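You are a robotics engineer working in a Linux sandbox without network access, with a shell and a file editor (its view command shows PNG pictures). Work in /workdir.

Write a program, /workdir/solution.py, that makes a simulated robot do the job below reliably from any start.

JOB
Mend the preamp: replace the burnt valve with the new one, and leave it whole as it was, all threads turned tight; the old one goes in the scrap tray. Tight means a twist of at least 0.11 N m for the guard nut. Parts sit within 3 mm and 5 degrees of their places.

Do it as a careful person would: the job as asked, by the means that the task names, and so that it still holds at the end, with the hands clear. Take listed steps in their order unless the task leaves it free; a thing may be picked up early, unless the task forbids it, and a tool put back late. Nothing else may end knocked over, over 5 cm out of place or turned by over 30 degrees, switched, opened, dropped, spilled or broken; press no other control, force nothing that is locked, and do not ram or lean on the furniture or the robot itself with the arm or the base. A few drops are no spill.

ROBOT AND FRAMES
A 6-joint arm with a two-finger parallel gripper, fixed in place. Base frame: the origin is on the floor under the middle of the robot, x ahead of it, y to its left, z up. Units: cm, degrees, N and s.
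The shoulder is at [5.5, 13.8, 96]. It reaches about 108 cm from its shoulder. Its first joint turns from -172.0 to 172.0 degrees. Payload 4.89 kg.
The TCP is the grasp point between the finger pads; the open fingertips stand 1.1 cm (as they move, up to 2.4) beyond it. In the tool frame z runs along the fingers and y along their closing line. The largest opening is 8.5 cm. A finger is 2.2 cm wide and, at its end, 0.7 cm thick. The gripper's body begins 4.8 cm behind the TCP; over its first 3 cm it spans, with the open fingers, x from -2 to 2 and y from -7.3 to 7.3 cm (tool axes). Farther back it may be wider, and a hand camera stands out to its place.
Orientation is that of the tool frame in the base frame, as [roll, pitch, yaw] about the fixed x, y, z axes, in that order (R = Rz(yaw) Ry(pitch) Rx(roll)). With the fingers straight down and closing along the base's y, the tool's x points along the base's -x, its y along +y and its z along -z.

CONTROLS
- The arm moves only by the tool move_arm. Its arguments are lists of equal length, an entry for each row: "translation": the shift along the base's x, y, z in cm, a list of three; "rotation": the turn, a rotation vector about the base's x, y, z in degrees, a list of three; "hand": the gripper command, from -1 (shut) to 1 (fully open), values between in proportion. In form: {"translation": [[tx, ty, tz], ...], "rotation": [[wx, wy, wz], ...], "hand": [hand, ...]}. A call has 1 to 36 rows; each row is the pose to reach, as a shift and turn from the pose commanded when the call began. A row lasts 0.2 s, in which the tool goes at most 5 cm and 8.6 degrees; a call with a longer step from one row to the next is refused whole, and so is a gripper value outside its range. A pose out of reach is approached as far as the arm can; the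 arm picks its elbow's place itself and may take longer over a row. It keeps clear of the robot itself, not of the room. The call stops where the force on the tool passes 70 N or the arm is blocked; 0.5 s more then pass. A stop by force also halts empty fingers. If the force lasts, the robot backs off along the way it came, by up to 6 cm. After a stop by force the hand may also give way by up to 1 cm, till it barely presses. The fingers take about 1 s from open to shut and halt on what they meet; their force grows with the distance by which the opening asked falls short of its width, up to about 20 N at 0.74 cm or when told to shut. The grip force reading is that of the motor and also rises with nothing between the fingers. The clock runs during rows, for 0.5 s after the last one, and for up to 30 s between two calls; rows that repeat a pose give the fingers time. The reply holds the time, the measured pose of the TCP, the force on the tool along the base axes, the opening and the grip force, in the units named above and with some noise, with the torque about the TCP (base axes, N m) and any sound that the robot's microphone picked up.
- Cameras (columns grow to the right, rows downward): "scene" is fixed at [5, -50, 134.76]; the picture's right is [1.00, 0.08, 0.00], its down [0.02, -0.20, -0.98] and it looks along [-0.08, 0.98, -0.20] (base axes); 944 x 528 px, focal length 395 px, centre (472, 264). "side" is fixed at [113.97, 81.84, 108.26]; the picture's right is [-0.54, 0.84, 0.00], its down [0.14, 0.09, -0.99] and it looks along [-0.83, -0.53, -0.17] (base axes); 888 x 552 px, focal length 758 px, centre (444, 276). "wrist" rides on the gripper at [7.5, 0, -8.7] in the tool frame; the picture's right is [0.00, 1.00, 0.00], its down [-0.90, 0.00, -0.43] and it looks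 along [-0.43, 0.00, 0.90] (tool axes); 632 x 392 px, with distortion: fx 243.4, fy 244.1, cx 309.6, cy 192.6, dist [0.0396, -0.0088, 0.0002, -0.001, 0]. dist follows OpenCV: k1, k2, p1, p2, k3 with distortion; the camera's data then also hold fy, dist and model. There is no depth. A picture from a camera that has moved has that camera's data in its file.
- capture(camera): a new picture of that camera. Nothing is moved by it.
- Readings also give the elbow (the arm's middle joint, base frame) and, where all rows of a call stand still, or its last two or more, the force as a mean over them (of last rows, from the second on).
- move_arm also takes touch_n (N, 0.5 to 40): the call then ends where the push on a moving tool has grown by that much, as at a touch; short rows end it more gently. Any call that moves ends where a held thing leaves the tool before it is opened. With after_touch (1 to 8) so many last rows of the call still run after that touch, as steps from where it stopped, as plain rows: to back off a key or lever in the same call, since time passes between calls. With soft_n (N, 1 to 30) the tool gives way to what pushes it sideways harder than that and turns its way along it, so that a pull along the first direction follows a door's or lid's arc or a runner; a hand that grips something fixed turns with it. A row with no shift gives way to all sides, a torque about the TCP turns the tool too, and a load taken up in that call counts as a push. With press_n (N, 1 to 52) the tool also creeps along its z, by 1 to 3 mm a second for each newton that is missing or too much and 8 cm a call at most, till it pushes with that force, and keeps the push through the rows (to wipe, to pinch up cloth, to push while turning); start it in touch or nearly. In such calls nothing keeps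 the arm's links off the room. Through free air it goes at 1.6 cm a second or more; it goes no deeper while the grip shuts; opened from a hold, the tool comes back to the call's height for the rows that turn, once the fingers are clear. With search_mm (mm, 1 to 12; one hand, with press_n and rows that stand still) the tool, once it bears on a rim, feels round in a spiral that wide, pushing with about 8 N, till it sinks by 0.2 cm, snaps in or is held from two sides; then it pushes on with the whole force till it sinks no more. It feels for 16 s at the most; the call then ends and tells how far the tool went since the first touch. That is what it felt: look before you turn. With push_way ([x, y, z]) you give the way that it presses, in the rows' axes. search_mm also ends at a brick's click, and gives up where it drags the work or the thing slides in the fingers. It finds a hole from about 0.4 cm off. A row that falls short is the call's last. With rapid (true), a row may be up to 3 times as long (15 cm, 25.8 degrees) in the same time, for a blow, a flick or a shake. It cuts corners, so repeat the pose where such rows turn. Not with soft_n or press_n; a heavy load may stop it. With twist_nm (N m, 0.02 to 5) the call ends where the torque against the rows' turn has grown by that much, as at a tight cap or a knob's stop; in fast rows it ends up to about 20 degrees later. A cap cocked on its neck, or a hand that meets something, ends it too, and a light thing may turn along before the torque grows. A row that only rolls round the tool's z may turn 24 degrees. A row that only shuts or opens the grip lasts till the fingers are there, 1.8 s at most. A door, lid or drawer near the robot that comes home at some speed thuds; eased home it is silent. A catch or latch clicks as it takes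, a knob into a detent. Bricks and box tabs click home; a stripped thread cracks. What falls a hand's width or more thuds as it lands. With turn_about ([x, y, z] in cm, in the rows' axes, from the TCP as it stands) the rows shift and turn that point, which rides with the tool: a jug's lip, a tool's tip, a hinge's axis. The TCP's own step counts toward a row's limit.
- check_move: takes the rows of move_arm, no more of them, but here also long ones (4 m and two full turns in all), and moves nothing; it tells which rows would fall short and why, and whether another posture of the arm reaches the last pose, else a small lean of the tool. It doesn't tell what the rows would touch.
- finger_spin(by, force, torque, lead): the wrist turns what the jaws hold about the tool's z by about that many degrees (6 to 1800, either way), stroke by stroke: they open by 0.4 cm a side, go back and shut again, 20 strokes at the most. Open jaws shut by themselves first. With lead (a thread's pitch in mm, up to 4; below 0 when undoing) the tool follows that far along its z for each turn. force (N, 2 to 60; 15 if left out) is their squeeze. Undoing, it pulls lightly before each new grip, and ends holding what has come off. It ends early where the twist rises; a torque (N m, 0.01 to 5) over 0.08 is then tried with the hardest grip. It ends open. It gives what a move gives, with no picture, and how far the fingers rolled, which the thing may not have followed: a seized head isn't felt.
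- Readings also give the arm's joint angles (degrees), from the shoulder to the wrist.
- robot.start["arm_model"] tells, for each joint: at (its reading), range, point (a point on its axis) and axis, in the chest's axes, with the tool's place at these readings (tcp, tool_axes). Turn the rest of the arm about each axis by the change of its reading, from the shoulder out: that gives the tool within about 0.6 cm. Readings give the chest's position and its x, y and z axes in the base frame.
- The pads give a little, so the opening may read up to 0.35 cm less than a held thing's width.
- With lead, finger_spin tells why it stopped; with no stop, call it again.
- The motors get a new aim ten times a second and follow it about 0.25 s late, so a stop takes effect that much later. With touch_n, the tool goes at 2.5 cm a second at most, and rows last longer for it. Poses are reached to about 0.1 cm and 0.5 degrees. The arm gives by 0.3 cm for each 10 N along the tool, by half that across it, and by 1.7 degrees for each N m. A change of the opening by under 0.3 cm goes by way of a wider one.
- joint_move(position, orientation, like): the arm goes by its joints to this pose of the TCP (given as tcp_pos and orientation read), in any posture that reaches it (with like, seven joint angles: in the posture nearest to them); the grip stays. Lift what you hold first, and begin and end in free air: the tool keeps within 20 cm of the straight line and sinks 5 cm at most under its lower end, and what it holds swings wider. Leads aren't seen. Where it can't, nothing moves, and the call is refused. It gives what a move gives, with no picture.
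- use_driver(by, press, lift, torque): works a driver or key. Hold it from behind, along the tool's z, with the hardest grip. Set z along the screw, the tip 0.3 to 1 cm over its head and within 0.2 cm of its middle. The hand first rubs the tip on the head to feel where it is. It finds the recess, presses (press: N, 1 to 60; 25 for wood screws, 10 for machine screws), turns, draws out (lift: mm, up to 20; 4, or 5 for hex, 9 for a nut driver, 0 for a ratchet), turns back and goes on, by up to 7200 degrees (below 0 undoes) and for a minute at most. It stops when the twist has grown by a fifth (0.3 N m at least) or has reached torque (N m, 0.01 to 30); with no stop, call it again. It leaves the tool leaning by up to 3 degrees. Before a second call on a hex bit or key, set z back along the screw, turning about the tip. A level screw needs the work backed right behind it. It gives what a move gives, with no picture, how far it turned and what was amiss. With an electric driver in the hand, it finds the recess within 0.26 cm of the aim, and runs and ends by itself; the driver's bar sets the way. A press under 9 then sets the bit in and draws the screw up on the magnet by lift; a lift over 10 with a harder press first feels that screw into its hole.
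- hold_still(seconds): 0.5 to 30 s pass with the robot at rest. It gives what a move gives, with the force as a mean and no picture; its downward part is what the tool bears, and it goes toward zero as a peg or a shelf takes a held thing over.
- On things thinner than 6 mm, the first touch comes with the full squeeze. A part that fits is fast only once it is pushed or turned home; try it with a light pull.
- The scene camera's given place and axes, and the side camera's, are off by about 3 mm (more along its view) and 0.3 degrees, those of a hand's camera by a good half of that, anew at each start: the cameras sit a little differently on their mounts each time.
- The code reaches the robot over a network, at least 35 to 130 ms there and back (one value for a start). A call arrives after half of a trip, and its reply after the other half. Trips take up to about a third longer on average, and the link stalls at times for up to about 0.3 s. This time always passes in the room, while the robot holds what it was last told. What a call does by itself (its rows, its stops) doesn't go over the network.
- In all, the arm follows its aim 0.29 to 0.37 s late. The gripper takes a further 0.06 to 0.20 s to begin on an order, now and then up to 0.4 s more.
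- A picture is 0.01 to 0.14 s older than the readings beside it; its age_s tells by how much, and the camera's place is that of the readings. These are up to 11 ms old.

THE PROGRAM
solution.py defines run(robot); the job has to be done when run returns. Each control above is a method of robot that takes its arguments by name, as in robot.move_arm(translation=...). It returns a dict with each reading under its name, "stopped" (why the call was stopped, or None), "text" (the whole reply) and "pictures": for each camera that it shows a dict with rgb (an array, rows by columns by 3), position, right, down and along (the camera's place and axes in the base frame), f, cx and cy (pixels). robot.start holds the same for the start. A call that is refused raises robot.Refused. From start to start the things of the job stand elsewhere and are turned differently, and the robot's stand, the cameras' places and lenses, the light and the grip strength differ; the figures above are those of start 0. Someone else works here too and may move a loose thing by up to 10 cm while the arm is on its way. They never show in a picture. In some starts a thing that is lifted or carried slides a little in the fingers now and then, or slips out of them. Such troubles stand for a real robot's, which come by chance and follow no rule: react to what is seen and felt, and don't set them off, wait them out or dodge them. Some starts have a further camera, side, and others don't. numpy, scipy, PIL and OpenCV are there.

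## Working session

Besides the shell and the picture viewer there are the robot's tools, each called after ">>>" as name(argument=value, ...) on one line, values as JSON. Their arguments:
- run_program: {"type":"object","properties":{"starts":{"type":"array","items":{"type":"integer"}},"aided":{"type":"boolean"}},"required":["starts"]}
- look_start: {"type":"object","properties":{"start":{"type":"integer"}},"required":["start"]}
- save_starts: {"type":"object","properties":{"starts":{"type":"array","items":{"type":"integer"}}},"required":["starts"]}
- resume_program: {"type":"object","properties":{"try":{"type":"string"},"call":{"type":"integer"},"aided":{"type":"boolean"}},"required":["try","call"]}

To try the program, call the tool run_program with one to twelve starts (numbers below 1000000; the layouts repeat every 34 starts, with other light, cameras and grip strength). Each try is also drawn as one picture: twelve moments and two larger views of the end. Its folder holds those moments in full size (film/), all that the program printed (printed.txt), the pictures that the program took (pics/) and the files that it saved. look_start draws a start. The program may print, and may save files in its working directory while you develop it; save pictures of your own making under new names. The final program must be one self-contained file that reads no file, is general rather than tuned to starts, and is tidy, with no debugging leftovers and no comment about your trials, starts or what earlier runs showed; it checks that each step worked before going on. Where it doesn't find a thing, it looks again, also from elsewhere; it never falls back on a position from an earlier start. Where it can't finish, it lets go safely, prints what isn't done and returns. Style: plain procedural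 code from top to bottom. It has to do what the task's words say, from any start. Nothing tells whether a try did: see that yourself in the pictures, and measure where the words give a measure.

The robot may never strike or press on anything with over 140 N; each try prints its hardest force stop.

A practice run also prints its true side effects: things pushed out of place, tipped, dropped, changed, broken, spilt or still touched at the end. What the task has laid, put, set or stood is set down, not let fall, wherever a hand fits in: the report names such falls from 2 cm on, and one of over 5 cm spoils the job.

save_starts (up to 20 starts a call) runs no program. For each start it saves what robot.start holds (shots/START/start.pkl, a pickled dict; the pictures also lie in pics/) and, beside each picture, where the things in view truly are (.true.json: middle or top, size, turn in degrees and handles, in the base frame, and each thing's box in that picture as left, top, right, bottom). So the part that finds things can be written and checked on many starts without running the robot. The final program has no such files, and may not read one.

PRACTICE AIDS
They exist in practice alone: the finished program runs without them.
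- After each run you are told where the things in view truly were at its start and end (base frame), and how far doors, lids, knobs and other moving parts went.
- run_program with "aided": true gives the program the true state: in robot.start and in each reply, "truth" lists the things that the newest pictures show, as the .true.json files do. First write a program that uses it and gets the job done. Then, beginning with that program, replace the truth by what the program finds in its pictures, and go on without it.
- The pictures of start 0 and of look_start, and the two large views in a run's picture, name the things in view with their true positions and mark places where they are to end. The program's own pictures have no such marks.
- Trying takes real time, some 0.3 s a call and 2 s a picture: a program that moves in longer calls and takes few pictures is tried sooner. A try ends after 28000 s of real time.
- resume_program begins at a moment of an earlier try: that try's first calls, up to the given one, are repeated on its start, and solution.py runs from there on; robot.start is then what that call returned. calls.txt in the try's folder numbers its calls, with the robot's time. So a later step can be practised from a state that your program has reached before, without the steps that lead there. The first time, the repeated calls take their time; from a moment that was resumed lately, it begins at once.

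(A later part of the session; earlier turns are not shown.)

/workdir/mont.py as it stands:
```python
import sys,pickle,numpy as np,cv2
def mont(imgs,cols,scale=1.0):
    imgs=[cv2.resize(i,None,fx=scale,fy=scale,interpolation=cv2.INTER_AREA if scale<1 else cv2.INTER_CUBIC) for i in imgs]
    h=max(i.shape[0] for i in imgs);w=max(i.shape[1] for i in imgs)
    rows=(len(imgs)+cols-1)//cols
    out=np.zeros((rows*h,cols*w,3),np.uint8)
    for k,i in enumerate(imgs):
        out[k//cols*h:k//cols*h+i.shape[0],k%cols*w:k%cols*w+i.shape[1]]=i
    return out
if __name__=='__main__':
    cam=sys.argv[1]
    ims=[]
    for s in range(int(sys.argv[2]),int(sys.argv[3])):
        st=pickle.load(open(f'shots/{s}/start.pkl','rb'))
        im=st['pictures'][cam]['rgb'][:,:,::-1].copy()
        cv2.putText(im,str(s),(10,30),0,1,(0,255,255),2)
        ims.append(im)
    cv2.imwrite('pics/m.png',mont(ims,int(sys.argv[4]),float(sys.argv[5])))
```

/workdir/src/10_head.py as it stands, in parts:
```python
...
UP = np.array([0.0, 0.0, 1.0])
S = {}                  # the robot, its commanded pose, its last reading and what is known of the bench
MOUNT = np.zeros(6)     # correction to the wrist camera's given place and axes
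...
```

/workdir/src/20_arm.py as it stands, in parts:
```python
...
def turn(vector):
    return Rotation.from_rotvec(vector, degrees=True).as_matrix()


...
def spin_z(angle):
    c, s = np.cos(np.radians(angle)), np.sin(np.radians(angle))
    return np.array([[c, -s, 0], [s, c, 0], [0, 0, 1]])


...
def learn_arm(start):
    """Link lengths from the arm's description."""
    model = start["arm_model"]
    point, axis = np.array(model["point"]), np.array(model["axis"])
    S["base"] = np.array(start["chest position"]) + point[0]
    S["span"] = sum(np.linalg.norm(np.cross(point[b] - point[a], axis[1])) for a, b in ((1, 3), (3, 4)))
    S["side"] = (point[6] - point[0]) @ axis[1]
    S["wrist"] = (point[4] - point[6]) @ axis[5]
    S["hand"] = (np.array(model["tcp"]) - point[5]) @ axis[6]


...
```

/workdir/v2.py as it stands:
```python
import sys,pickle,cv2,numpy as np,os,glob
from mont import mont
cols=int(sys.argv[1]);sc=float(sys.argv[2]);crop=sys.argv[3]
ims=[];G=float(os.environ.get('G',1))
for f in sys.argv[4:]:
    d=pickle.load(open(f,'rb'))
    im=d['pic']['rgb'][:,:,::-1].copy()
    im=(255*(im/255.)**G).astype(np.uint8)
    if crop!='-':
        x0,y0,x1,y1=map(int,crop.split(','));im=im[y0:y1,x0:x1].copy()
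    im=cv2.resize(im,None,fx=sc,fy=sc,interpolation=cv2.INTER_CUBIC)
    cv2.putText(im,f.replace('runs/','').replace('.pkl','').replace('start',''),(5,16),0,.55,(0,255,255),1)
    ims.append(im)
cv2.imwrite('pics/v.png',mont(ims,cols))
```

>>> run_program(starts=[10,18,13,0], aided=true)

```text
start 10: the program ran to its end; ended at 94 s after 61 calls; force stops 0; side effects: none; picture: runs/022_start10/film.png
truly, at the start (base frame, cm): valve preamp middle [74.5, 55.6, 81.6], turned -36.0 degrees; valve shield middle [77.5, 53.8, 82.8], turned -36.0 degrees; valve guard middle [77.5, 53.8, 83.2], turned -36.0 degrees; new valve middle [87.7, 47.1, 79.2], turned -45.0 degrees; guard nut middle [74.6, 55.9, 87.1], turned -36.0 degrees; guard nut middle [80.4, 51.7, 87.1], turned -36.0 degrees; scrap top [62.1, 66.0, 76.4], turned -36.0 degrees
truly, at the end (base frame, cm): valve preamp middle [74.5, 55.6, 81.6], turned -36.0 degrees; valve shield middle [77.5, 53.8, 82.8], turned -36.0 degrees; valve guard middle [77.5, 53.8, 83.2], turned -36.0 degrees; new valve middle [87.7, 47.1, 79.2], turned -45.0 degrees; guard nut middle [74.6, 55.9, 87.1], turned -36.0 degrees; guard nut middle [80.4, 51.7, 87.1], turned -36.0 degrees; scrap top [62.1, 66.0, 76.4], turned -36.0 degrees; valve holder middle [89.2, 48.7, 76.6], turned -45.0 degrees; scrap tray middle [62.1, 66.0, 77.1], turned -36.0 degrees; tool drawer middle [80.9, 50.5, 62.3], slid to 0.0 (shut 0.0, open 32.0); pliers middle [77.6, 81.3, 76.8], turned -17.0 degrees; open pedal shell middle [98.6, 76.7, 77.8], turned -69.0 degrees; pedal circuit board middle [110.7, 68.2, 77.0], turned -41.0 degrees
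truly, parts that move: tool drawer slides from 0 (shut) to 320 (open) mm: 0 at the start, 0 to 0 on the way, 0 at the end; heat knob turns from 0 (shut) to 270 (open) degrees: 0 at the start, 0 to 0 on the way, 0 at the end
{'base': array([ 5.98,  0.  , 95.99]), 'span': np.float64(81.70399405717839), 'side': np.float64(13.400833999999996), 'wrist': np.float64(10.002407), 'hand': np.float64(24.2)}
(np.float64(19.381947477626944), np.float64(9.350807020708368), np.float64(-12.281525856781071)) [9.3, 14.5, 0.0, 80.7, 106.9, 87.6, -12.3]
(np.float64(19.47264908011116), np.float64(32.26887098728009), np.float64(-12.450738619276326)) [32.3, 14.4, 0.0, 80.8, 107.2, 87.5, -12.4]
0 [-0.05 -0.07 -0.04] [  1.8  29.  -24.7] [29.0, 56.3, 0.0, 24.4, 94.7, 88.0, -24.8]
1 [-0.03  0.01  0.04] [   1.5   30.5 -113.5] [30.5, 58.0, 0.0, 21.9, 83.7, 89.4, -113.5]
2 [ 0.03 -0.02  0.06] [   1.5   30.1 -113.9] [30.0, 64.8, 0.0, 22.0, 86.9, 89.8, -113.9]
3 [-0.02 -0.02 -0.02] [  1.   29.8 -24. ] [29.8, 68.0, 0.0, 17.9, 100.0, 88.4, -24.0]
4 [ 0.02 -0.09  0.  ] [  1.6  28.2 -25.8] [28.2, 63.9, 0.0, 23.0, 89.0, 89.7, -25.8]
5 [-0.01 -0.08  0.01] [ 0.9 28.8 19.8] [28.8, 66.7, 0.0, 17.4, 93.8, 88.7, 19.9]
6 [-0.    0.02  0.02] [ 0.9 26.5 62.6] [26.5, 67.5, 0.0, 17.2, 86.9, 89.8, 62.7]
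7 [-0.06 -0.03 -0.04] [ 0.7 25.6 61.7] [25.6, 61.7, 0.0, 15.1, 82.6, 89.0, 61.7]
8 [ 0.01 -0.01 -0.04] [  1.4  29.7 -69.1] [29.7, 65.0, 0.0, 20.9, 95.8, 89.0, -69.1]
servo 51.9 0.09/0.2/93.99 0.07/0.2/93.76 0.04/0.2/93.59 0.08/0.2/93.43 0.02/0.6/93.25 0.02/0.2/93.0 0.02/0.2/92.79 0.06/0.2/92.61 0.04/0.5/92.41 0.01/0.3/92.14
servo 72.7 0.06/0.3/94.01 0.05/0.2/93.76 0.05/0.2/93.58 0.04/0.2/93.41 0.06/0.2/93.18 0.07/0.2/93.01 0.06/0.2/92.84 0.07/0.2/92.56 0.06/0.2/92.41 0.04/0.2/92.22
servo 93.6 0.06/0.2/93.89 0.08/0.2/93.74 0.09/0.2/93.59 0.09/0.3/93.41 0.07/0.4/93.19 0.06/0.4/93.01 0.08/0.4/92.76 0.06/0.3/92.56 0.05/0.3/92.43 0.03/0.2/92.25

start 18: the program ran to its end; ended at 94 s after 61 calls; force stops 0; side effects: none; picture: runs/022_start18/film.png
truly, at the start (base frame, cm): valve preamp middle [69.6, 56.6, 81.6], turned -60.0 degrees; valve shield middle [71.7, 53.8, 82.8], turned -60.0 degrees; valve guard middle [71.7, 53.8, 83.2], turned -60.0 degrees; new valve middle [76.7, 39.4, 79.2], turned -68.0 degrees; guard nut middle [69.9, 56.9, 87.1], turned -60.0 degrees; guard nut middle [73.6, 50.7, 87.1], turned -60.0 degrees; scrap top [87.7, 62.5, 76.4], turned 86.0 degrees
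truly, at the end (base frame, cm): valve preamp middle [69.6, 56.6, 81.6], turned -60.0 degrees; valve shield middle [71.7, 53.8, 82.8], turned -60.0 degrees; valve guard middle [71.7, 53.8, 83.2], turned -60.0 degrees; new valve middle [76.7, 39.4, 79.2], turned -68.0 degrees; guard nut middle [69.9, 56.9, 87.1], turned -60.0 degrees; guard nut middle [73.6, 50.7, 87.1], turned -60.0 degrees; scrap top [87.7, 62.5, 76.4], turned 86.0 degrees; valve holder middle [78.7, 40.2, 76.6], turned -68.0 degrees; scrap tray middle [87.7, 62.5, 77.1], turned 86.0 degrees; tool drawer middle [80.9, 50.5, 62.3], slid to 0.0 (shut 0.0, open 32.0); pliers middle [77.6, 81.3, 76.8], turned -17.0 degrees; open pedal shell middle [98.6, 76.7, 77.8], turned -69.0 degrees; pedal circuit board middle [110.7, 68.2, 77.0], turned -41.0 degrees
truly, parts that move: tool drawer slides from 0 (shut) to 320 (open) mm: 0 at the start, 0 to 0 on the way, 0 at the end
{'base': array([ 6.01,  0.  , 95.99]), 'span': np.float64(81.69312996252636), 'side': np.float64(13.396543000000001), 'wrist': np.float64(9.995777999999996), 'hand': np.float64(24.201392)}
(np.float64(19.434834828687258), np.float64(9.370975646324709), np.float64(-12.35716142272394)) [9.4, 14.5, 0.0, 80.8, 107.1, 87.4, -12.3]
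(np.float64(19.285698646439975), np.float64(32.13129678758111), np.float64(-12.603146458589775)) [32.1, 14.6, 0.0, 80.5, 106.7, 87.2, -12.6]
0 [-0.07  0.06 -0.05] [ 1.3 29.6 -0.3] [29.6, 57.1, 0.0, 20.9, 85.8, 88.6, -0.3]
1 [-0.02  0.04  0.01] [  1.2  33.  -87. ] [33.0, 58.3, 0.0, 20.1, 78.5, 90.0, -87.0]
2 [-0.07 -0.09 -0.09] [  4.8  32.3 -87.7] [32.3, 56.0, 0.0, 39.4, 95.5, 90.0, -87.7]
3 [0.   0.03 0.03] [ 1.  29.9 -0. ] [29.9, 67.1, 0.0, 18.2, 91.3, 88.8, 0.0]
4 [-0.08  0.15  0.15] [ 4.8 30.3  0.3] [30.3, 55.0, 0.0, 39.4, 94.4, 89.9, 0.3]
5 [0.07 0.07 0.02] [ 0.9 29.7 44.8] [29.7, 66.0, 0.0, 17.1, 84.9, 89.7, 44.8]
6 [-0.02  0.05  0.04] [ 5.6 28.2 88.4] [28.2, 54.1, 0.0, 42.7, 96.9, 89.9, 88.4]
7 [ 0.15 -0.01 -0.04] [ 2.4 27.4 87.6] [27.4, 54.3, 0.0, 27.9, 82.3, 89.9, 87.6]
8 [ 0.02 -0.02 -0.05] [  0.9  30.5 -44.6] [30.5, 66.0, 0.0, 17.1, 85.2, 89.5, -44.6]
servo 52.6 0.1/0.3/93.94 0.1/0.3/93.85 0.05/0.3/93.62 0.05/0.3/93.38 0.03/0.2/93.27 0.06/0.5/93.03 0.03/0.3/92.84 0.03/0.2/92.65 0.01/0.3/92.48 0.04/0.3/92.25
servo 73.1 0.07/0.2/93.94 0.03/0.2/93.84 0.05/0.4/93.57 0.09/0.1/93.41 0.08/0.2/93.24 0.02/0.2/93.07 0.11/0.4/92.85 0.03/0.4/92.65 0.06/0.5/92.37 0.06/0.2/92.2
servo 93.7 0.12/0.1/93.93 0.06/0.2/93.82 0.04/0.2/93.63 0.09/0.4/93.4 0.05/0.4/93.22 0.04/0.4/93.0 0.14/0.2/92.8 0.08/0.2/92.56 0.04/0.5/92.37 0.04/0.2/92.12

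start 13: the program ran to its end; ended at 94 s after 61 calls; force stops 0; side effects: none; picture: runs/022_start13/film.png
truly, at the start (base frame, cm): valve preamp middle [76.0, 41.0, 81.6], turned 1.0 degrees; valve shield middle [79.5, 41.5, 82.8], turned 1.0 degrees; valve guard middle [79.5, 41.5, 83.2], turned 1.0 degrees; new valve middle [85.5, 32.1, 79.2], turned -65.0 degrees; guard nut middle [75.9, 41.4, 87.1], turned 1.0 degrees; guard nut middle [83.1, 41.5, 87.1], turned 1.0 degrees; scrap top [62.0, 51.8, 76.4], turned -55.0 degrees
truly, at the end (base frame, cm): valve preamp middle [76.0, 41.0, 81.6], turned 1.0 degrees; valve shield middle [79.5, 41.5, 82.8], turned 1.0 degrees; valve guard middle [79.5, 41.5, 83.2], turned 1.0 degrees; new valve middle [85.5, 32.1, 79.2], turned -65.0 degrees; guard nut middle [75.9, 41.4, 87.1], turned 1.0 degrees; guard nut middle [83.1, 41.5, 87.1], turned 1.0 degrees; scrap top [62.0, 51.8, 76.4], turned -55.0 degrees; valve holder middle [87.5, 33.0, 76.6], turned -65.0 degrees; scrap tray middle [62.0, 51.8, 77.1], turned -55.0 degrees; tool drawer middle [84.5, 39.9, 62.3], slid to 0.0 (shut 0.0, open 32.0); pliers middle [81.2, 70.7, 76.8], turned -17.0 degrees; open pedal shell middle [102.2, 66.1, 77.8], turned -69.0 degrees; pedal circuit board middle [114.2, 57.6, 77.0], turned -41.0 degrees
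truly, parts that move: tool drawer slides from 0 (shut) to 320 (open) mm: 0 at the start, 0 to 0 on the way, 0 at the end
{'base': array([6.010e+00, 1.000e-02, 9.601e+01]), 'span': np.float64(81.68881286774013), 'side': np.float64(13.396763999999997), 'wrist': np.float64(9.999732000000002), 'hand': np.float64(24.21)}
(np.float64(19.395385740182327), np.float64(9.150581725772907), np.float64(-12.573120341106225)) [9.2, 14.6, 0.0, 80.7, 107.0, 87.4, -12.6]
(np.float64(19.476682773664756), np.float64(32.435503734034505), np.float64(-12.29743051195934)) [32.4, 14.3, 0.0, 80.9, 106.9, 87.6, -12.3]
0 [ 0.07 -0.01  0.1 ] [  1.6  23.9 -67. ] [23.9, 55.7, 0.0, 22.8, 82.4, 89.7, -67.0]
1 [0.05 0.03 0.08] [   5.6   21.2 -159.9] [21.2, 46.2, 0.0, 42.5, 88.7, 89.7, -159.9]
2 [-0.11  0.2  -0.14] [   8.2   21.2 -159.9] [21.2, 49.3, 0.0, 51.9, 101.3, 90.1, -159.8]
3 [-0.01  0.08 -0.09] [  1.9  25.1 -66. ] [25.1, 63.6, 0.0, 24.7, 88.3, 90.2, -66.0]
4 [-0.14  0.01 -0.04] [  5.5  20.4 -70.7] [20.4, 53.6, 0.0, 42.3, 96.0, 90.2, -70.7]
5 [-0.07 -0.07  0.  ] [  2.1  23.2 -22.7] [23.2, 61.2, 0.0, 26.2, 87.3, 90.0, -22.6]
6 [0.13 0.14 0.01] [ 2.9 19.8 18.8] [19.8, 60.5, 0.0, 30.6, 91.2, 90.2, 18.8]
7 [-0.01 -0.15 -0.13] [ 1.9 19.1 18. ] [19.1, 56.2, 0.0, 25.1, 85.2, 89.4, 18.1]
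8 [ 0.02 -0.01 -0.01] [   3.3   23.6 -112.2] [23.6, 57.8, 0.0, 32.9, 90.9, 90.1, -112.2]
servo 52.1 0.03/0.1/94.1 0.1/0.1/93.83 0.11/0.1/93.61 0.04/0.1/93.36 0.04/0.1/93.25 0.04/0.1/92.98 0.05/0.4/92.77 0.11/0.1/92.58 0.09/0.1/92.41 0.03/0.0/92.23
servo 72.8 0.06/0.3/93.98 0.1/0.2/93.86 0.08/0.2/93.6 0.09/0.4/93.41 0.05/0.3/93.15 0.1/0.3/92.99 0.1/0.5/92.87 0.15/0.5/92.64 0.07/0.4/92.44 0.03/0.4/92.15
servo 93.5 0.09/0.1/93.98 0.05/0.1/93.79 0.1/0.1/93.6 0.05/0.1/93.38 0.05/0.1/93.25 0.07/0.1/92.98 0.04/0.4/92.81 0.07/0.4/92.56 0.03/0.2/92.42 0.06/0.2/92.23

start 0: the program ran to its end; ended at 93 s after 61 calls; force stops 0; side effects: none; picture: runs/022_start0/film.png
truly, at the start (base frame, cm): valve preamp middle [60.1, 46.7, 81.6], turned -79.0 degrees; valve shield middle [61.2, 43.4, 82.8], turned -79.0 degrees; valve guard middle [61.2, 43.4, 83.2], turned -79.0 degrees; new valve middle [71.9, 39.1, 79.2], turned -59.0 degrees; guard nut middle [60.5, 46.9, 87.1], turned -79.0 degrees; guard nut middle [61.9, 39.8, 87.1], turned -79.0 degrees; scrap top [42.7, 60.4, 76.4], turned -56.0 degrees; valve holder middle [73.8, 40.3, 76.6], turned -59.0 degrees
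truly, at the end (base frame, cm): valve preamp middle [60.1, 46.7, 81.6], turned -79.0 degrees; valve shield middle [61.2, 43.4, 82.8], turned -79.0 degrees; valve guard middle [61.2, 43.4, 83.2], turned -79.0 degrees; new valve middle [71.9, 39.1, 79.2], turned -59.0 degrees; guard nut middle [60.5, 46.9, 87.1], turned -79.0 degrees; guard nut middle [61.9, 39.8, 87.1], turned -79.0 degrees; scrap top [42.7, 60.4, 76.4], turned -56.0 degrees; valve holder middle [73.8, 40.3, 76.6], turned -59.0 degrees; scrap tray middle [42.7, 60.4, 77.1], turned -56.0 degrees; tool drawer middle [66.8, 43.5, 62.3], slid to 0.0 (shut 0.0, open 32.0); pliers middle [63.5, 74.2, 76.8], turned -17.0 degrees; open pedal shell middle [84.5, 69.7, 77.8], turned -69.0 degrees; pedal circuit board middle [96.5, 61.2, 77.0], turned -41.0 degrees
truly, parts that move: tool drawer slides from 0 (shut) to 320 (open) mm: 0 at the start, 0 to 0 on the way, 0 at the end
{'base': array([6.010e+00, 1.000e-02, 9.599e+01]), 'span': np.float64(81.70576148857464), 'side': np.float64(13.400353999999998), 'wrist': np.float64(10.003581999999998), 'hand': np.float64(24.200999999999997)}
(np.float64(19.2640551080963), np.float64(9.452869161453227), np.float64(-12.284819632633834)) [9.5, 14.8, 0.0, 80.4, 106.8, 87.5, -12.2]
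(np.float64(19.553340158063037), np.float64(32.43152447532395), np.float64(-12.205231112711694)) [32.4, 14.5, 0.0, 81.0, 107.3, 87.3, -12.2]
0 [-0.02 -0.01 -0.03] [ 9.6 25.9 15.1] [25.9, 36.5, 0.0, 56.3, 92.7, 90.0, 15.1]
1 [-0.02 -0.01  0.  ] [ 13.8  30.4 -70.5] [30.4, 31.4, 0.0, 67.5, 98.9, 90.2, -70.6]
2 [-0.07 -0.03 -0.14] [ 18.2  29.6 -71.3] [29.6, 34.5, 0.0, 77.9, 112.5, 90.2, -71.3]
3 [-0.04 -0.04  0.01] [12.9 25.6 14.4] [25.6, 41.8, 0.0, 65.2, 106.8, 89.9, 14.4]
4 [-0.08 -0.02 -0.07] [19.1 27.2 16. ] [27.2, 32.2, 0.0, 80.0, 112.0, 89.9, 16.0]
5 [-0.02  0.03 -0.1 ] [14.8 25.6 59.4] [25.6, 37.3, 0.0, 70.0, 107.1, 89.9, 59.4]
6 [0.02 0.01 0.05] [ 20.6  24.8 103.6] [24.8, 31.1, 0.0, 83.2, 114.1, 90.2, 103.7]
7 [ 0.05  0.06 -0.12] [ 17.   24.  102.8] [24.0, 26.5, 0.0, 75.2, 101.5, 90.2, 102.8]
8 [ 0.03  0.06 -0.01] [ 14.   26.7 -29.1] [26.7, 38.3, 0.0, 68.2, 106.2, 90.2, -29.1]
servo 50.3 0.06/0.2/93.92 0.05/0.1/93.74 0.03/0.1/93.66 0.1/0.2/93.47 0.05/0.2/93.16 0.04/0.5/92.93 0.05/0.5/92.85 0.07/0.1/92.59 0.07/0.1/92.43 0.08/0.1/92.11
servo 71.4 0.11/0.3/93.98 0.09/0.3/93.74 0.09/0.2/93.56 0.09/0.4/93.39 0.11/0.3/93.23 0.07/0.4/92.94 0.07/0.5/92.79 0.05/0.4/92.58 0.05/0.4/92.33 0.07/0.4/92.12
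servo 92.5 0.07/0.2/93.89 0.03/0.2/93.78 0.03/0.2/93.6 0.04/0.2/93.48 0.06/0.6/93.22 0.04/0.2/93.0 0.06/0.2/92.8 0.04/0.2/92.65 0.09/0.6/92.42 0.03/0.3/92.22
```

```bash
cd /workdir; G=0.8 python3 v2.py 3 0.8 - runs/022_start{10,18,13}/001*.pkl runs/022_start{10,18,13}/002*.pkl runs/022_start10/00[3-8]*.pkl
```

```text
(no output)
```

View /workdir/pics/v.png

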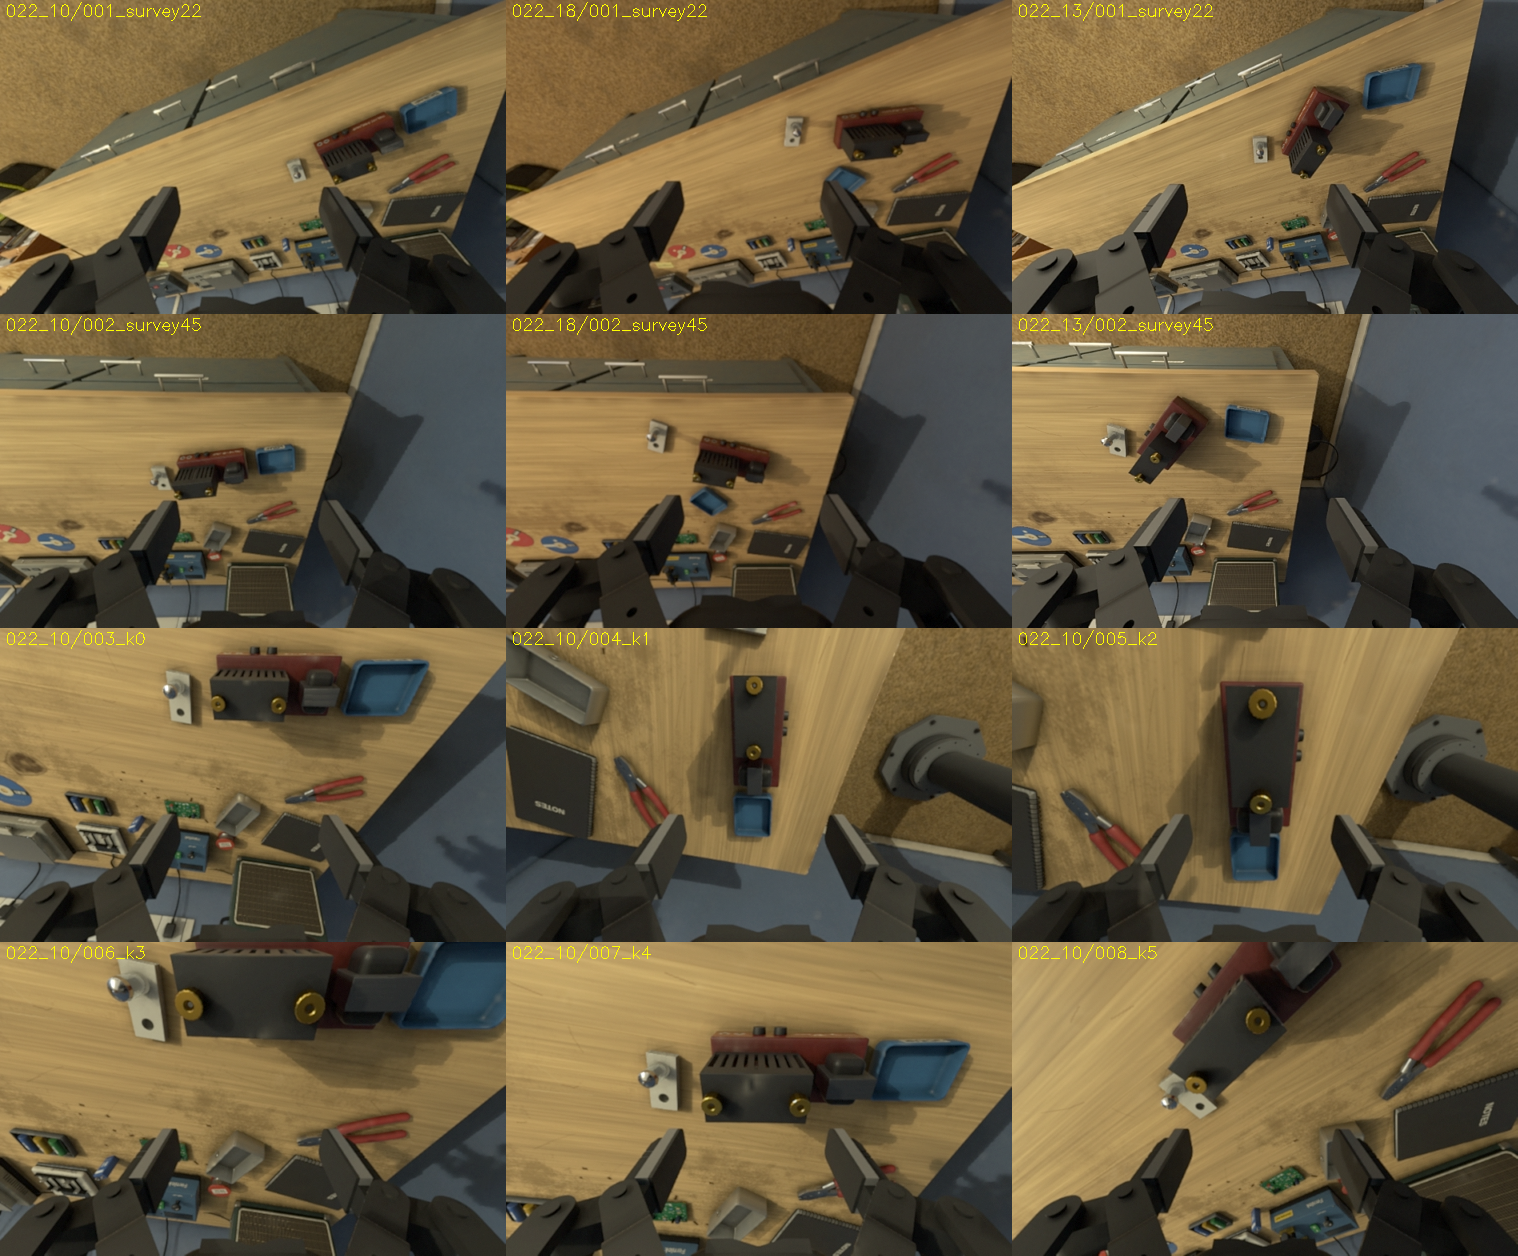

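```bash
cd /workdir; cat > src/15_parts.py <<'E'
# The parts' shapes, each from its own foot; the preamp's origin is under its socket.
# Box: x0, x1, y0, y1, z0, z1, edge radius. Round: x, y, radius, z0, z1, edge radius. Hole: x, y, radius, z.
CHASSIS_TOP, GUARD_TOP, STUD_TOP, NUT_TOP, STUD_X = 3.9, 10.5, 11.3, 11.7, 3.6
SHAPES = {
    "chassis": dict(boxes=[(-12, 5, -4, 4, 0, CHASSIS_TOP, 0.2)], screens=[(-11.6, -6.6, -2.7, 2.7, 3.9, 9)]),
    "socket": dict(holes=[(0, 0, 0.68, 4.68)], rounds=[(0, 0, 1.13, CHASSIS_TOP, 4.7, 0.05)]),
    "guard": dict(boxes=[(-4.6, 4.6, -2.4, 2.4, 0, 6.6, 0.03)], holes=[(-STUD_X, 0, 0.28, 6.6), (STUD_X, 0, 0.28, 6.6)]),
    "nut": dict(rounds=[(0, 0, 0.85, 0, 1.2, 0.08)], holes=[(0, 0, 0.27, 1.2)]),
    "shield": dict(rounds=[(0, 0, 1.43, 0, 5.8, 0.1)], holes=[(0, 0, 0.49, 5.78)]),
    "holder": dict(boxes=[(-1.8, 1.8, -1.75, 6.25, 0, 1.2, 0.05)], holes=[(0, 4.5, 0.7, 1.2)], screens=[(-1, 1, -1, 1, 1.2, 5.8)]),
    "tray": dict(boxes=[(-4.75, 4.75, -3.75, 3.75, 0, 2.2, 0.1)]),
}

E
cat > src/30_see.py <<'E'

# ---------------------------------------------------------------- measuring in pictures

def camera(pic):
    """Corrected place and axes of the camera that took a picture."""
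    R = np.array([pic["right"], pic["down"], pic["along"]]).T
    return pic["position"] + R @ MOUNT[:3], R @ turn(MOUNT[3:])


def project(pic, points):
    place, R = camera(pic)
    q = (points - place) @ R
    x, y = (q[..., k] / np.maximum(q[..., 2], 0.1) for k in (0, 1))
    k1, k2, p1, p2, k3 = pic["dist"]
    s = np.minimum(x * x + y * y, 4)
    gain = 1 + s * (k1 + s * (k2 + s * k3))
    return np.stack([pic["f"] * (x * gain + 2 * p1 * x * y + p2 * (s + 2 * x * x)) + pic["cx"],
                     pic["fy"] * (y * gain + 2 * p2 * x * y + p1 * (s + 2 * y * y)) + pic["cy"]], -1)


def sample(image, uv):
    flat = uv.reshape(len(uv), -1, 2).astype(np.float32)
    values = cv2.remap(image, flat[..., 0], flat[..., 1], cv2.INTER_LINEAR if image.ndim == 2 else cv2.INTER_CUBIC)
    return values.reshape(uv.shape[:-1] + image.shape[2:])


def assembly(*placed):
    """Join shapes, given as (name, x, z), into one."""
    whole = dict(boxes=[], rounds=[], holes=[], screens=[])
    for name, x, z in placed:
        shifts = dict(boxes=(x, x, 0, 0, z, z, 0), rounds=(x, 0, 0, z, z, 0), holes=(x, 0, 0, z), screens=(x, x, 0, 0, z, z))
        for kind, items in SHAPES[name].items():
            whole[kind] += [np.add(item, shifts[kind]) for item in items]
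    return whole


def solids(shape):
    """Bounding boxes of a shape's pieces, as (low corner, high corner)."""
    boxes = [b[:6] for b in shape["boxes"]] + [(x - r, x + r, y - r, y + r, z0, z1) for x, y, r, z0, z1, _ in shape["rounds"]]
    return [(np.array(b[0::2]), np.array(b[1::2])) for b in boxes + shape["screens"]]


def outline(shape, eye, feet=False):
    """Points and directions of the edges that stand out when a shape is seen from the eye."""
    rims, pieces = [], []
    angle = np.arange(36) * np.pi / 18
    circle = np.stack([np.cos(angle), np.sin(angle), 0 * angle], 1)
    for x0, x1, y0, y1, z0, z1, radius in shape["boxes"]:
        xs, ys = np.arange(x0 + 0.4, x1 - 0.35, 0.25), np.arange(y0 + 0.4, y1 - 0.35, 0.25)
        rim = np.array([(x, y, z1, 0, n, 0) for x in xs for y, n in ((y0, -1), (y1, 1))]
                       + [(x, y, z1, n, 0, 0) for y in ys for x, n in ((x0, -1), (x1, 1))])
        rims.append((rim[:, :3], rim[:, 3:], z0, radius))
    for x, y, r, z0, z1, radius in shape["rounds"]:
        rims.append(([x, y, z1] + r * circle, circle, z0, radius))
    for index, (points, normals, z0, radius) in enumerate(rims):
        facing = ((eye - points) * normals).sum(1)
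        sight = (eye[2] - points[:, 2:]) * normals - facing[:, None] * UP
        rounded = points + radius * (sight / np.linalg.norm(sight, axis=1, keepdims=True) - normals - UP)
        pieces.append((index, rounded[facing < 0], normals[facing < 0]))
        if feet:
            pieces.append((index, (points * [1, 1, 0] + z0 * UP)[facing > 0], normals[facing > 0]))
    pieces += [(-1, [x, y, z] + r * circle[::3], circle[::3]) for x, y, r, z in shape["holes"]]
    owner = np.concatenate([np.full(len(points), index) for index, points, _ in pieces])
    points, normals = (np.vstack([piece[k] for piece in pieces]) for k in (1, 2))
    seen = np.ones(len(points), bool)
    for index, (low, high) in enumerate(solids(shape)):
        ends = (np.array([low - [0.1, 0.1, -0.1], high + [0.1, 0.1, -0.1]])[:, None] - points) / (eye - points + 1e-9)
        enter, leave = ends.min(0).max(1), ends.max(0).min(1)
        seen &= (owner == index) | (leave < np.maximum(enter, 0))
    return points[seen], np.cross(UP, normals[seen])


def edges(pic, points, directions, reach):
    """For each model point: the nearest clear edge in the picture, its normal and a weight."""
    uv = project(pic, points)
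    along = project(pic, points + 0.01 * directions) - uv
    along /= np.linalg.norm(along, axis=1, keepdims=True) + 1e-9
    normal = along[:, ::-1] * [1, -1]
    offset = np.arange(-reach - 1, reach + 1.01, 0.25)
    grid = uv[:, None, None] + offset[:, None, None] * normal[:, None, None] + np.array([[-1.2], [0], [1.2]]) * along[:, None, None]
    light = sample(pic["light"], grid).mean(2)
    change = np.linalg.norm(light[:, 4:] - light[:, :-4], axis=2)
    change *= 100 / (np.linalg.norm(light, axis=2).mean(1, keepdims=True) + 0.005) ** 0.55
    before, peak, after, offset = change[:, :-2], change[:, 1:-1], change[:, 2:], offset[3:-3]
    merit = np.where((peak >= before) & (peak > after), np.sqrt(peak), 0) * np.exp(-0.5 * (offset / reach) ** 2)
    best = np.arange(len(uv)), merit.argmax(1)
    a, b, c = before[best], peak[best], after[best]
    shift = offset[best[1]] + 0.125 * np.clip((a - c) / np.minimum(a - 2 * b + c, -1e-6), -2, 2)
    return uv + shift[:, None] * normal, normal, np.clip((b - 0.7) / 3, 0, 1) * (merit[best] > 0)


def placed(points, pose):
    return points @ spin_z(pose[3]).T + pose[:3]


def fit(pics, shape, pose, free=(0, 1, 3), reaches=(5, 3, 2, 1.5), mount=False, feet=False):
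    """Fit a shape's pose, and the camera's mounting if asked, to the pictures; also gives the share of edges met."""
    pose, free = np.array(pose, float), list(free)
    for reach in reaches:
        found = []
        for pic in pics:
            points, directions = outline(shape, (camera(pic)[0] - pose[:3]) @ spin_z(pose[3]), feet)
            clear = sample(pic["clear"], project(pic, placed(points, pose))[None])[0] > 0
            if clear.any():
                points, directions = points[clear], directions[clear] @ spin_z(pose[3]).T
                found.append((pic, points, *edges(pic, placed(points, pose), directions, reach)))
        if sum(len(item[1]) for item in found) < 12:
            return pose, 0.0
        weight = np.concatenate([item[4] for item in found])

        def misses(values):
            pose[free] = values[:len(free)]
            if mount:
                MOUNT[:] = values[len(free):]
            return np.concatenate([((project(pic, placed(points, pose)) - uv) * normal).sum(1) for pic, points, uv, normal, _ in found])

        start = np.r_[pose[free], MOUNT if mount else []]
        rest = np.r_[pose[free], np.zeros(6 * mount)]
        solution = least_squares(lambda change: np.r_[weight * misses(start + change), 0.5 * (start + change - rest)],
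                                 0 * start, loss="cauchy", f_scale=reach / 4, max_nfev=8)
        left = misses(start + solution.x)
    S["dbg"] = found, left
    return pose, np.mean(weight * (np.abs(left) < 0.7))

E
cat > lab.py <<'E'
import pickle,glob,numpy as np,cv2,time
np.set_printoptions(precision=3,suppress=True,linewidth=170)
for f in sorted(glob.glob('/workdir/src/*.py')): exec(compile(open(f).read(),f,'exec'),globals())
from mont import mont
def load(f):
    d=pickle.load(open(f,'rb')); p=d['pic']; p['truth']=d['truth']; p['r']=d['r']; p['name']=f
    p['light']=cv2.GaussianBlur(((p['rgb'].astype(np.float32)+4)/255)**2.2,(0,0),.6)
    if 'clear' not in p:
        c=np.zeros(p['rgb'].shape[:2],np.uint8); c[3:222,3:-3]=1; c[222:330,245:375]=p['r']['opening']>8; p['clear']=c
    return p
def T(p,name): return [t for t in p['truth'] if t['name']==name]
def out(ims,cols,g=.7): cv2.imwrite('/workdir/pics/v.png',mont([(255*(i[:,:,::-1]/255.)**g).astype(np.uint8) for i in ims],cols))
def draw(pose,size=300,txt=''):
    found,left=S['dbg']; ims=[]
    for p,pts,uv,n,w in found:
        q=project(p,placed(pts,pose)); c=(q.max(0)+q.min(0))/2; h=np.abs(q-c).max()*1.15+10; o=c-h; s=size/h/2
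        im=cv2.warpAffine(p['rgb'],np.array([[s,0,-o[0]*s],[0,s,-o[1]*s]]),(size,size),flags=cv2.INTER_CUBIC)
        for a,b,ww in zip(q,uv,w):
            cv2.circle(im,tuple(((a-o)*s*16).astype(int)),16,(0,255,0) if ww>.3 and np.linalg.norm(a-b)<.5 else (255,0,0) if ww>.3 else (0,0,255),-1,cv2.LINE_AA,4)
        cv2.putText(im,txt,(3,14),0,.45,(255,255,0),1); ims.append(im)
    return ims
SETS={s:sorted(glob.glob(f'/workdir/runs/022_start{s}/*_k?.pkl')) for s in(10,18,13,0)}
SETS.update({s:sorted(glob.glob(f'/workdir/runs/018_start{s}/k?.pkl')) for s in(2,4,7,11,13,16) if s!=13})
E
cat > t6.py <<'E'
from lab import *
shape=assembly(('chassis',0,0),('guard',0,3.9),('nut',-3.6,10.5),('nut',3.6,10.5))
ims=[];M={}
for s,fs in SETS.items():
    pics=[load(f) for f in fs]; g=T(pics[0],'valve guard')[0]; q0=np.array([*g['centre'][:2],76,g['yaw']])
    MOUNT[:]=0;t=time.time()
    q,sc=fit(pics,shape,q0,(0,1,2,3),(8,6,4,3,2,1.5,1.5),mount=True); M[s]=(MOUNT.copy(),q)
    print(s,q-q0,MOUNT,round(sc,2),np.median(np.abs(S['dbg'][1])).round(2),round(time.time()-t,2))
    if s in(10,0): ims+=draw(q)
    print('   ',' '.join(str((np.r_[(f[:2]-q[:2])@spin_z(q[3])[:2,:2]]*100).round().astype(int)) for f in [fit([p],shape,q,reaches=(2,1.5))[0] for p in pics]))
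pickle.dump(M,open('pics/M.pkl','wb'))
out(ims,5)
E
python3 t6.py
```

```text
10 [ 0.152 -0.01  -0.193 -0.346] [-0.199 -0.151  0.311 -0.176  0.294 -0.308] 0.83 0.29 1.21
    [-1 -3] [-1  1] [1 0] [-1  0] [-3  2] [2 1] [ 1 -2] [-1  2] [2 1]
18 [ 0.064  0.081 -0.387  0.085] [ 0.066  0.174  0.255  0.206  0.198 -0.032] 0.82 0.24 1.09
    [-1  0] [1 1] [1 0] [-2  0] [-1  2] [0 1] [ 1 -1] [-1  0] [1 0]
13 [-0.092 -0.082 -0.342  0.263] [ 0.165 -0.046  0.393 -0.047 -0.035 -0.017] 0.76 0.33 1.54
    [ 2 -1] [1 0] [0 1] [1 1] [-1  6] [ 3 -1] [-1  1] [0 1] [-1 -1]
0 [ 0.025 -0.083  1.977  0.449] [ 0.083  1.018 -1.693  0.227  0.005  0.14 ] 0.84 0.28 1.68
    [2 0] [3 2] [-2 -1] [1 0] [3 2] [ 2 -2] [0 0] [-1  3] [ 0 -1]
2 [0.012 0.093 1.34  0.576] [-0.053  0.72  -1.389 -0.215  0.134 -0.187] 0.84 0.27 1.14
    [-1 -2] [1 0] [-2  2] [0 0] [0 0] [ 7 -1]
4 [ 0.087 -0.05  -0.607 -0.182] [ 0.016  0.02   0.536 -0.104 -0.009  0.221] 0.89 0.21 0.86
    [ 0 -1] [-1  0] [1 2] [0 0] [-1 -1] [2 1]
7 [-0.048 -0.023 -1.175 -0.167] [ 0.109 -0.536  1.678 -0.19  -0.214  0.023] 0.88 0.21 0.85
    [ 2 -3] [1 0] [-1  0] [0 0] [-2  0] [2 0]
11 [-0.032  0.007  2.027  0.274] [ 0.078  0.898 -2.016  0.201  0.36  -0.495] 0.9 0.21 0.76
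    [1 0] [-1  0] [0 0] [0 0] [-1  0] [4 0]
16 [ 0.011 -0.078  8.711  0.471] [ 0.095  3.868 -8.049 -0.001  0.182 -0.314] 0.89 0.23 0.95
    [ 0 -1] [-1  0] [-1  1] [0 1] [0 0] [ 4 -1]
```

View /workdir/pics/v.png

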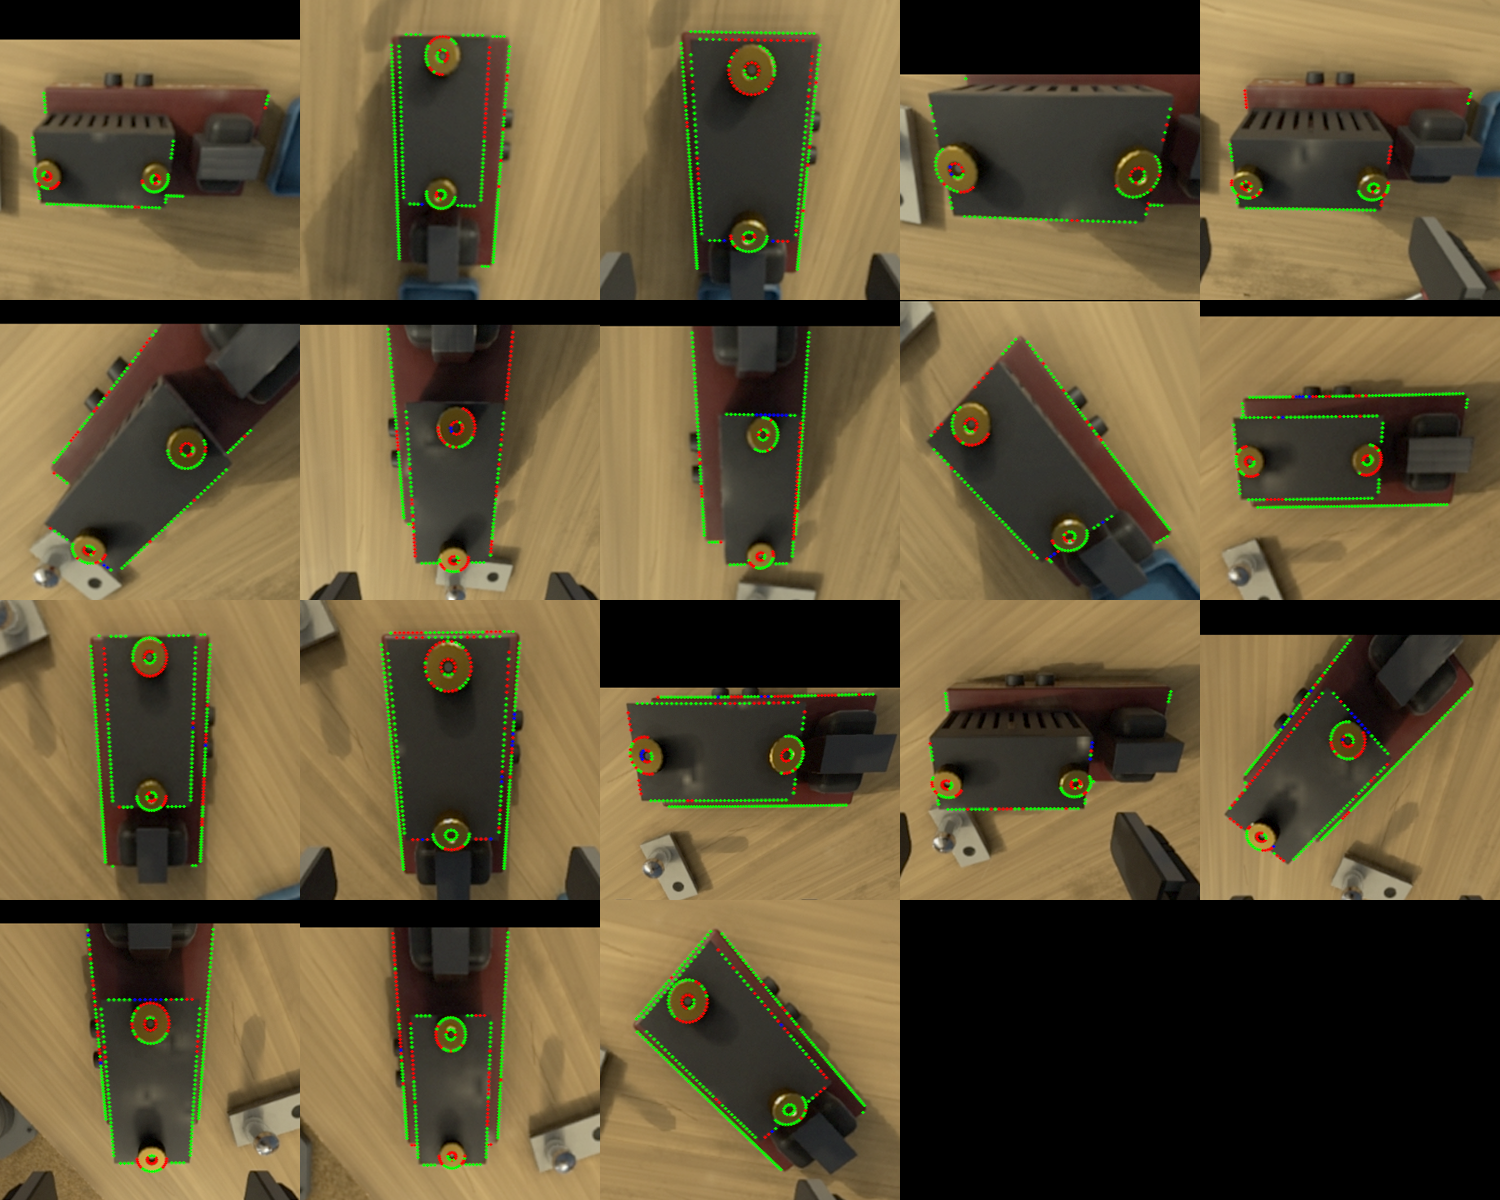

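```bash
cd /workdir; cat > t6.py <<'E'
from lab import *
shape=assembly(('chassis',0,0),('guard',0,3.9),('nut',-3.6,10.5),('nut',3.6,10.5))
ims=[];M={}
def truepose(p):
    g=T(p,'valve guard')[0]; n=T(p,'guard nut'); c=T(p,'valve preamp')[0]
    rng=np.random.default_rng(0); X=np.array([*g['centre'][:2],g['yaw']])+rng.uniform(-1,1,(200000,3))*[.05,.05,.5]
    u=np.stack([np.cos(np.radians(X[:,2])),np.sin(np.radians(X[:,2]))],1); ok=np.ones(len(X),bool)
    for t in n:
        sg=np.sign((np.array(t['centre'][:2])-X[0,:2])@u[0]); ok&=(np.abs(X[:,:2]+sg*3.6*u-t['centre'][:2])<.055).all(1)
    return X[ok].mean(0),X[ok].std(0)
for s,fs in SETS.items():
    pics=[load(f) for f in fs]; t,sd=truepose(pics[0]); q0=np.array([*t[:2],76,t[2]])
    MOUNT[:]=0
    q,sc=fit(pics,shape,q0,(0,1,3),(8,6,4,3,2,1.5,1.5),mount=True); M[s]=(MOUNT.copy(),q)
    print(s,q-q0,sd,MOUNT,round(sc,2),np.median(np.abs(S['dbg'][1])).round(2),pics[0]['r']['chest position'])
    print('   ',' '.join(str((np.r_[(f[:2]-q[:2])@spin_z(q[3])[:2,:2]]*100).round().astype(int)) for f in [fit([p],shape,q,reaches=(2,1.5))[0] for p in pics]))
    for nm,sh in (('chassis',dict(assembly(('chassis',0,0)),screens=shape['screens']+[(-4.6,4.6,-2.4,2.4,3.9,10.5)])),('guard',assembly(('guard',0,3.9))),('nuts',assembly(('nut',-3.6,10.5),('nut',3.6,10.5)))):
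        print('      ',nm,fit(pics,sh,q,(0,1,2,3),reaches=(2,1.5))[0]-q)
pickle.dump(M,open('pics/M.pkl','wb'))
E
python3 t6.py
```

```text
10 [ 0.135 -0.011  0.    -0.361] [0.024 0.023 0.264] [-0.194 -0.033  0.16  -0.118  0.292 -0.328] 0.82 0.3 [-0.02, 0.0, 95.99]
    [-1 -5] [-1  1] [1 1] [-1 -1] [-2  4] [4 1] [ 4 -1] [1 1] [1 0]
       chassis [-0.     0.011 -0.1    0.072]
       guard [-0.005  0.008  0.032 -0.117]
       nuts [-0.014 -0.032  0.019 -0.036]
18 [ 0.02   0.08   0.    -0.293] [0.008 0.027 0.135] [ 0.077  0.337 -0.091  0.167  0.162  0.013] 0.8 0.24 [0.01, -0.0, 95.99]
    [-1 -3] [0 1] [0 0] [-1 -3] [-1  3] [1 1] [2 0] [1 0] [0 0]
       chassis [ 0.004  0.007 -0.062  0.026]
       guard [-0.006  0.003  0.05  -0.003]
       nuts [-0.018 -0.016  0.002 -0.204]
13 [-0.096 -0.053  0.     0.34 ] [0.029 0.013 0.253] [ 0.166  0.094  0.081 -0.077 -0.032 -0.023] 0.76 0.32 [0.01, 0.01, 96.01]
    [ 0 -1] [1 0] [1 1] [1 1] [-1  6] [ 4 -1] [-1  1] [-1  0] [-1 -1]
       chassis [-0.002  0.001 -0.129 -0.038]
       guard [ 0.005  0.019  0.07  -0.145]
       nuts [ 0.006 -0.01   0.031 -0.078]
0 [ 0.027 -0.055  0.     0.383] [0.024 0.011 0.257] [0.085 0.168 0.099 0.226 0.005 0.145] 0.84 0.29 [0.01, 0.01, 95.99]
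    [1 0] [3 3] [-2 -1] [0 0] [2 2] [ 1 -2] [1 0] [0 3] [ 0 -1]
       chassis [ 0.002  0.017 -0.075  0.   ]
       guard [-0.006  0.002  0.072  0.016]
       nuts [-0.002 -0.009 -0.016  0.076]
2 [0.011 0.066 0.    0.548] [0.025 0.013 0.252] [-0.054  0.147 -0.179 -0.204  0.149 -0.227] 0.85 0.27 [-0.02, -0.02, 96.0]
    [-1 -2] [2 0] [-2  2] [0 0] [1 0] [ 8 -1]
       chassis [-0.02   0.007 -0.096  0.009]
       guard [-0.001  0.005  0.026  0.002]
       nuts [-0.01  -0.025 -0.002 -0.114]
4 [ 0.059 -0.024  0.    -0.103] [0.013 0.014 0.25 ] [ 0.017  0.281 -0.013 -0.106 -0.015  0.223] 0.89 0.21 [-0.01, -0.01, 96.0]
    [ 0 -1] [-1  0] [1 2] [0 0] [-1 -1] [3 1]
       chassis [-0.014  0.016 -0.069  0.02 ]
       guard [-0.004  0.006  0.023  0.001]
       nuts [-0.005 -0.009 -0.005 -0.154]
7 [-0.016 -0.024  0.    -0.165] [0.013 0.022 0.265] [ 0.103 -0.032  0.616 -0.192 -0.21   0.012] 0.88 0.21 [0.01, -0.01, 95.99]
    [ 3 -3] [0 0] [-1  0] [0 0] [-2  0] [2 0]
       chassis [-0.012  0.007 -0.122  0.041]
       guard [-0.    -0.001  0.022 -0.04 ]
       nuts [-0.008 -0.009  0.005 -0.073]
11 [-0.071  0.007  0.     0.342] [0.009 0.025 0.201] [ 0.088  0.012 -0.188  0.168  0.322 -0.377] 0.89 0.21 [0.02, 0.0, 95.98]
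    [1 0] [-1  0] [0 0] [0 1] [-1  0] [3 0]
       chassis [-0.015  0.016 -0.113  0.018]
       guard [-0.007 -0.006  0.034  0.029]
       nuts [-0.007 -0.011 -0.004 -0.051]
16 [ 0.009 -0.044  0.     0.519] [0.026 0.025 0.255] [ 0.108  0.129 -0.182  0.002  0.174 -0.311] 0.89 0.23 [-0.01, -0.0, 96.01]
    [-1  0] [ 0 -1] [-2  1] [0 1] [2 0] [ 6 -1]
       chassis [-0.024  0.018 -0.097  0.017]
       guard [-0.004  0.004  0.031 -0.039]
       nuts [-0.011 -0.018  0.003 -0.149]
```

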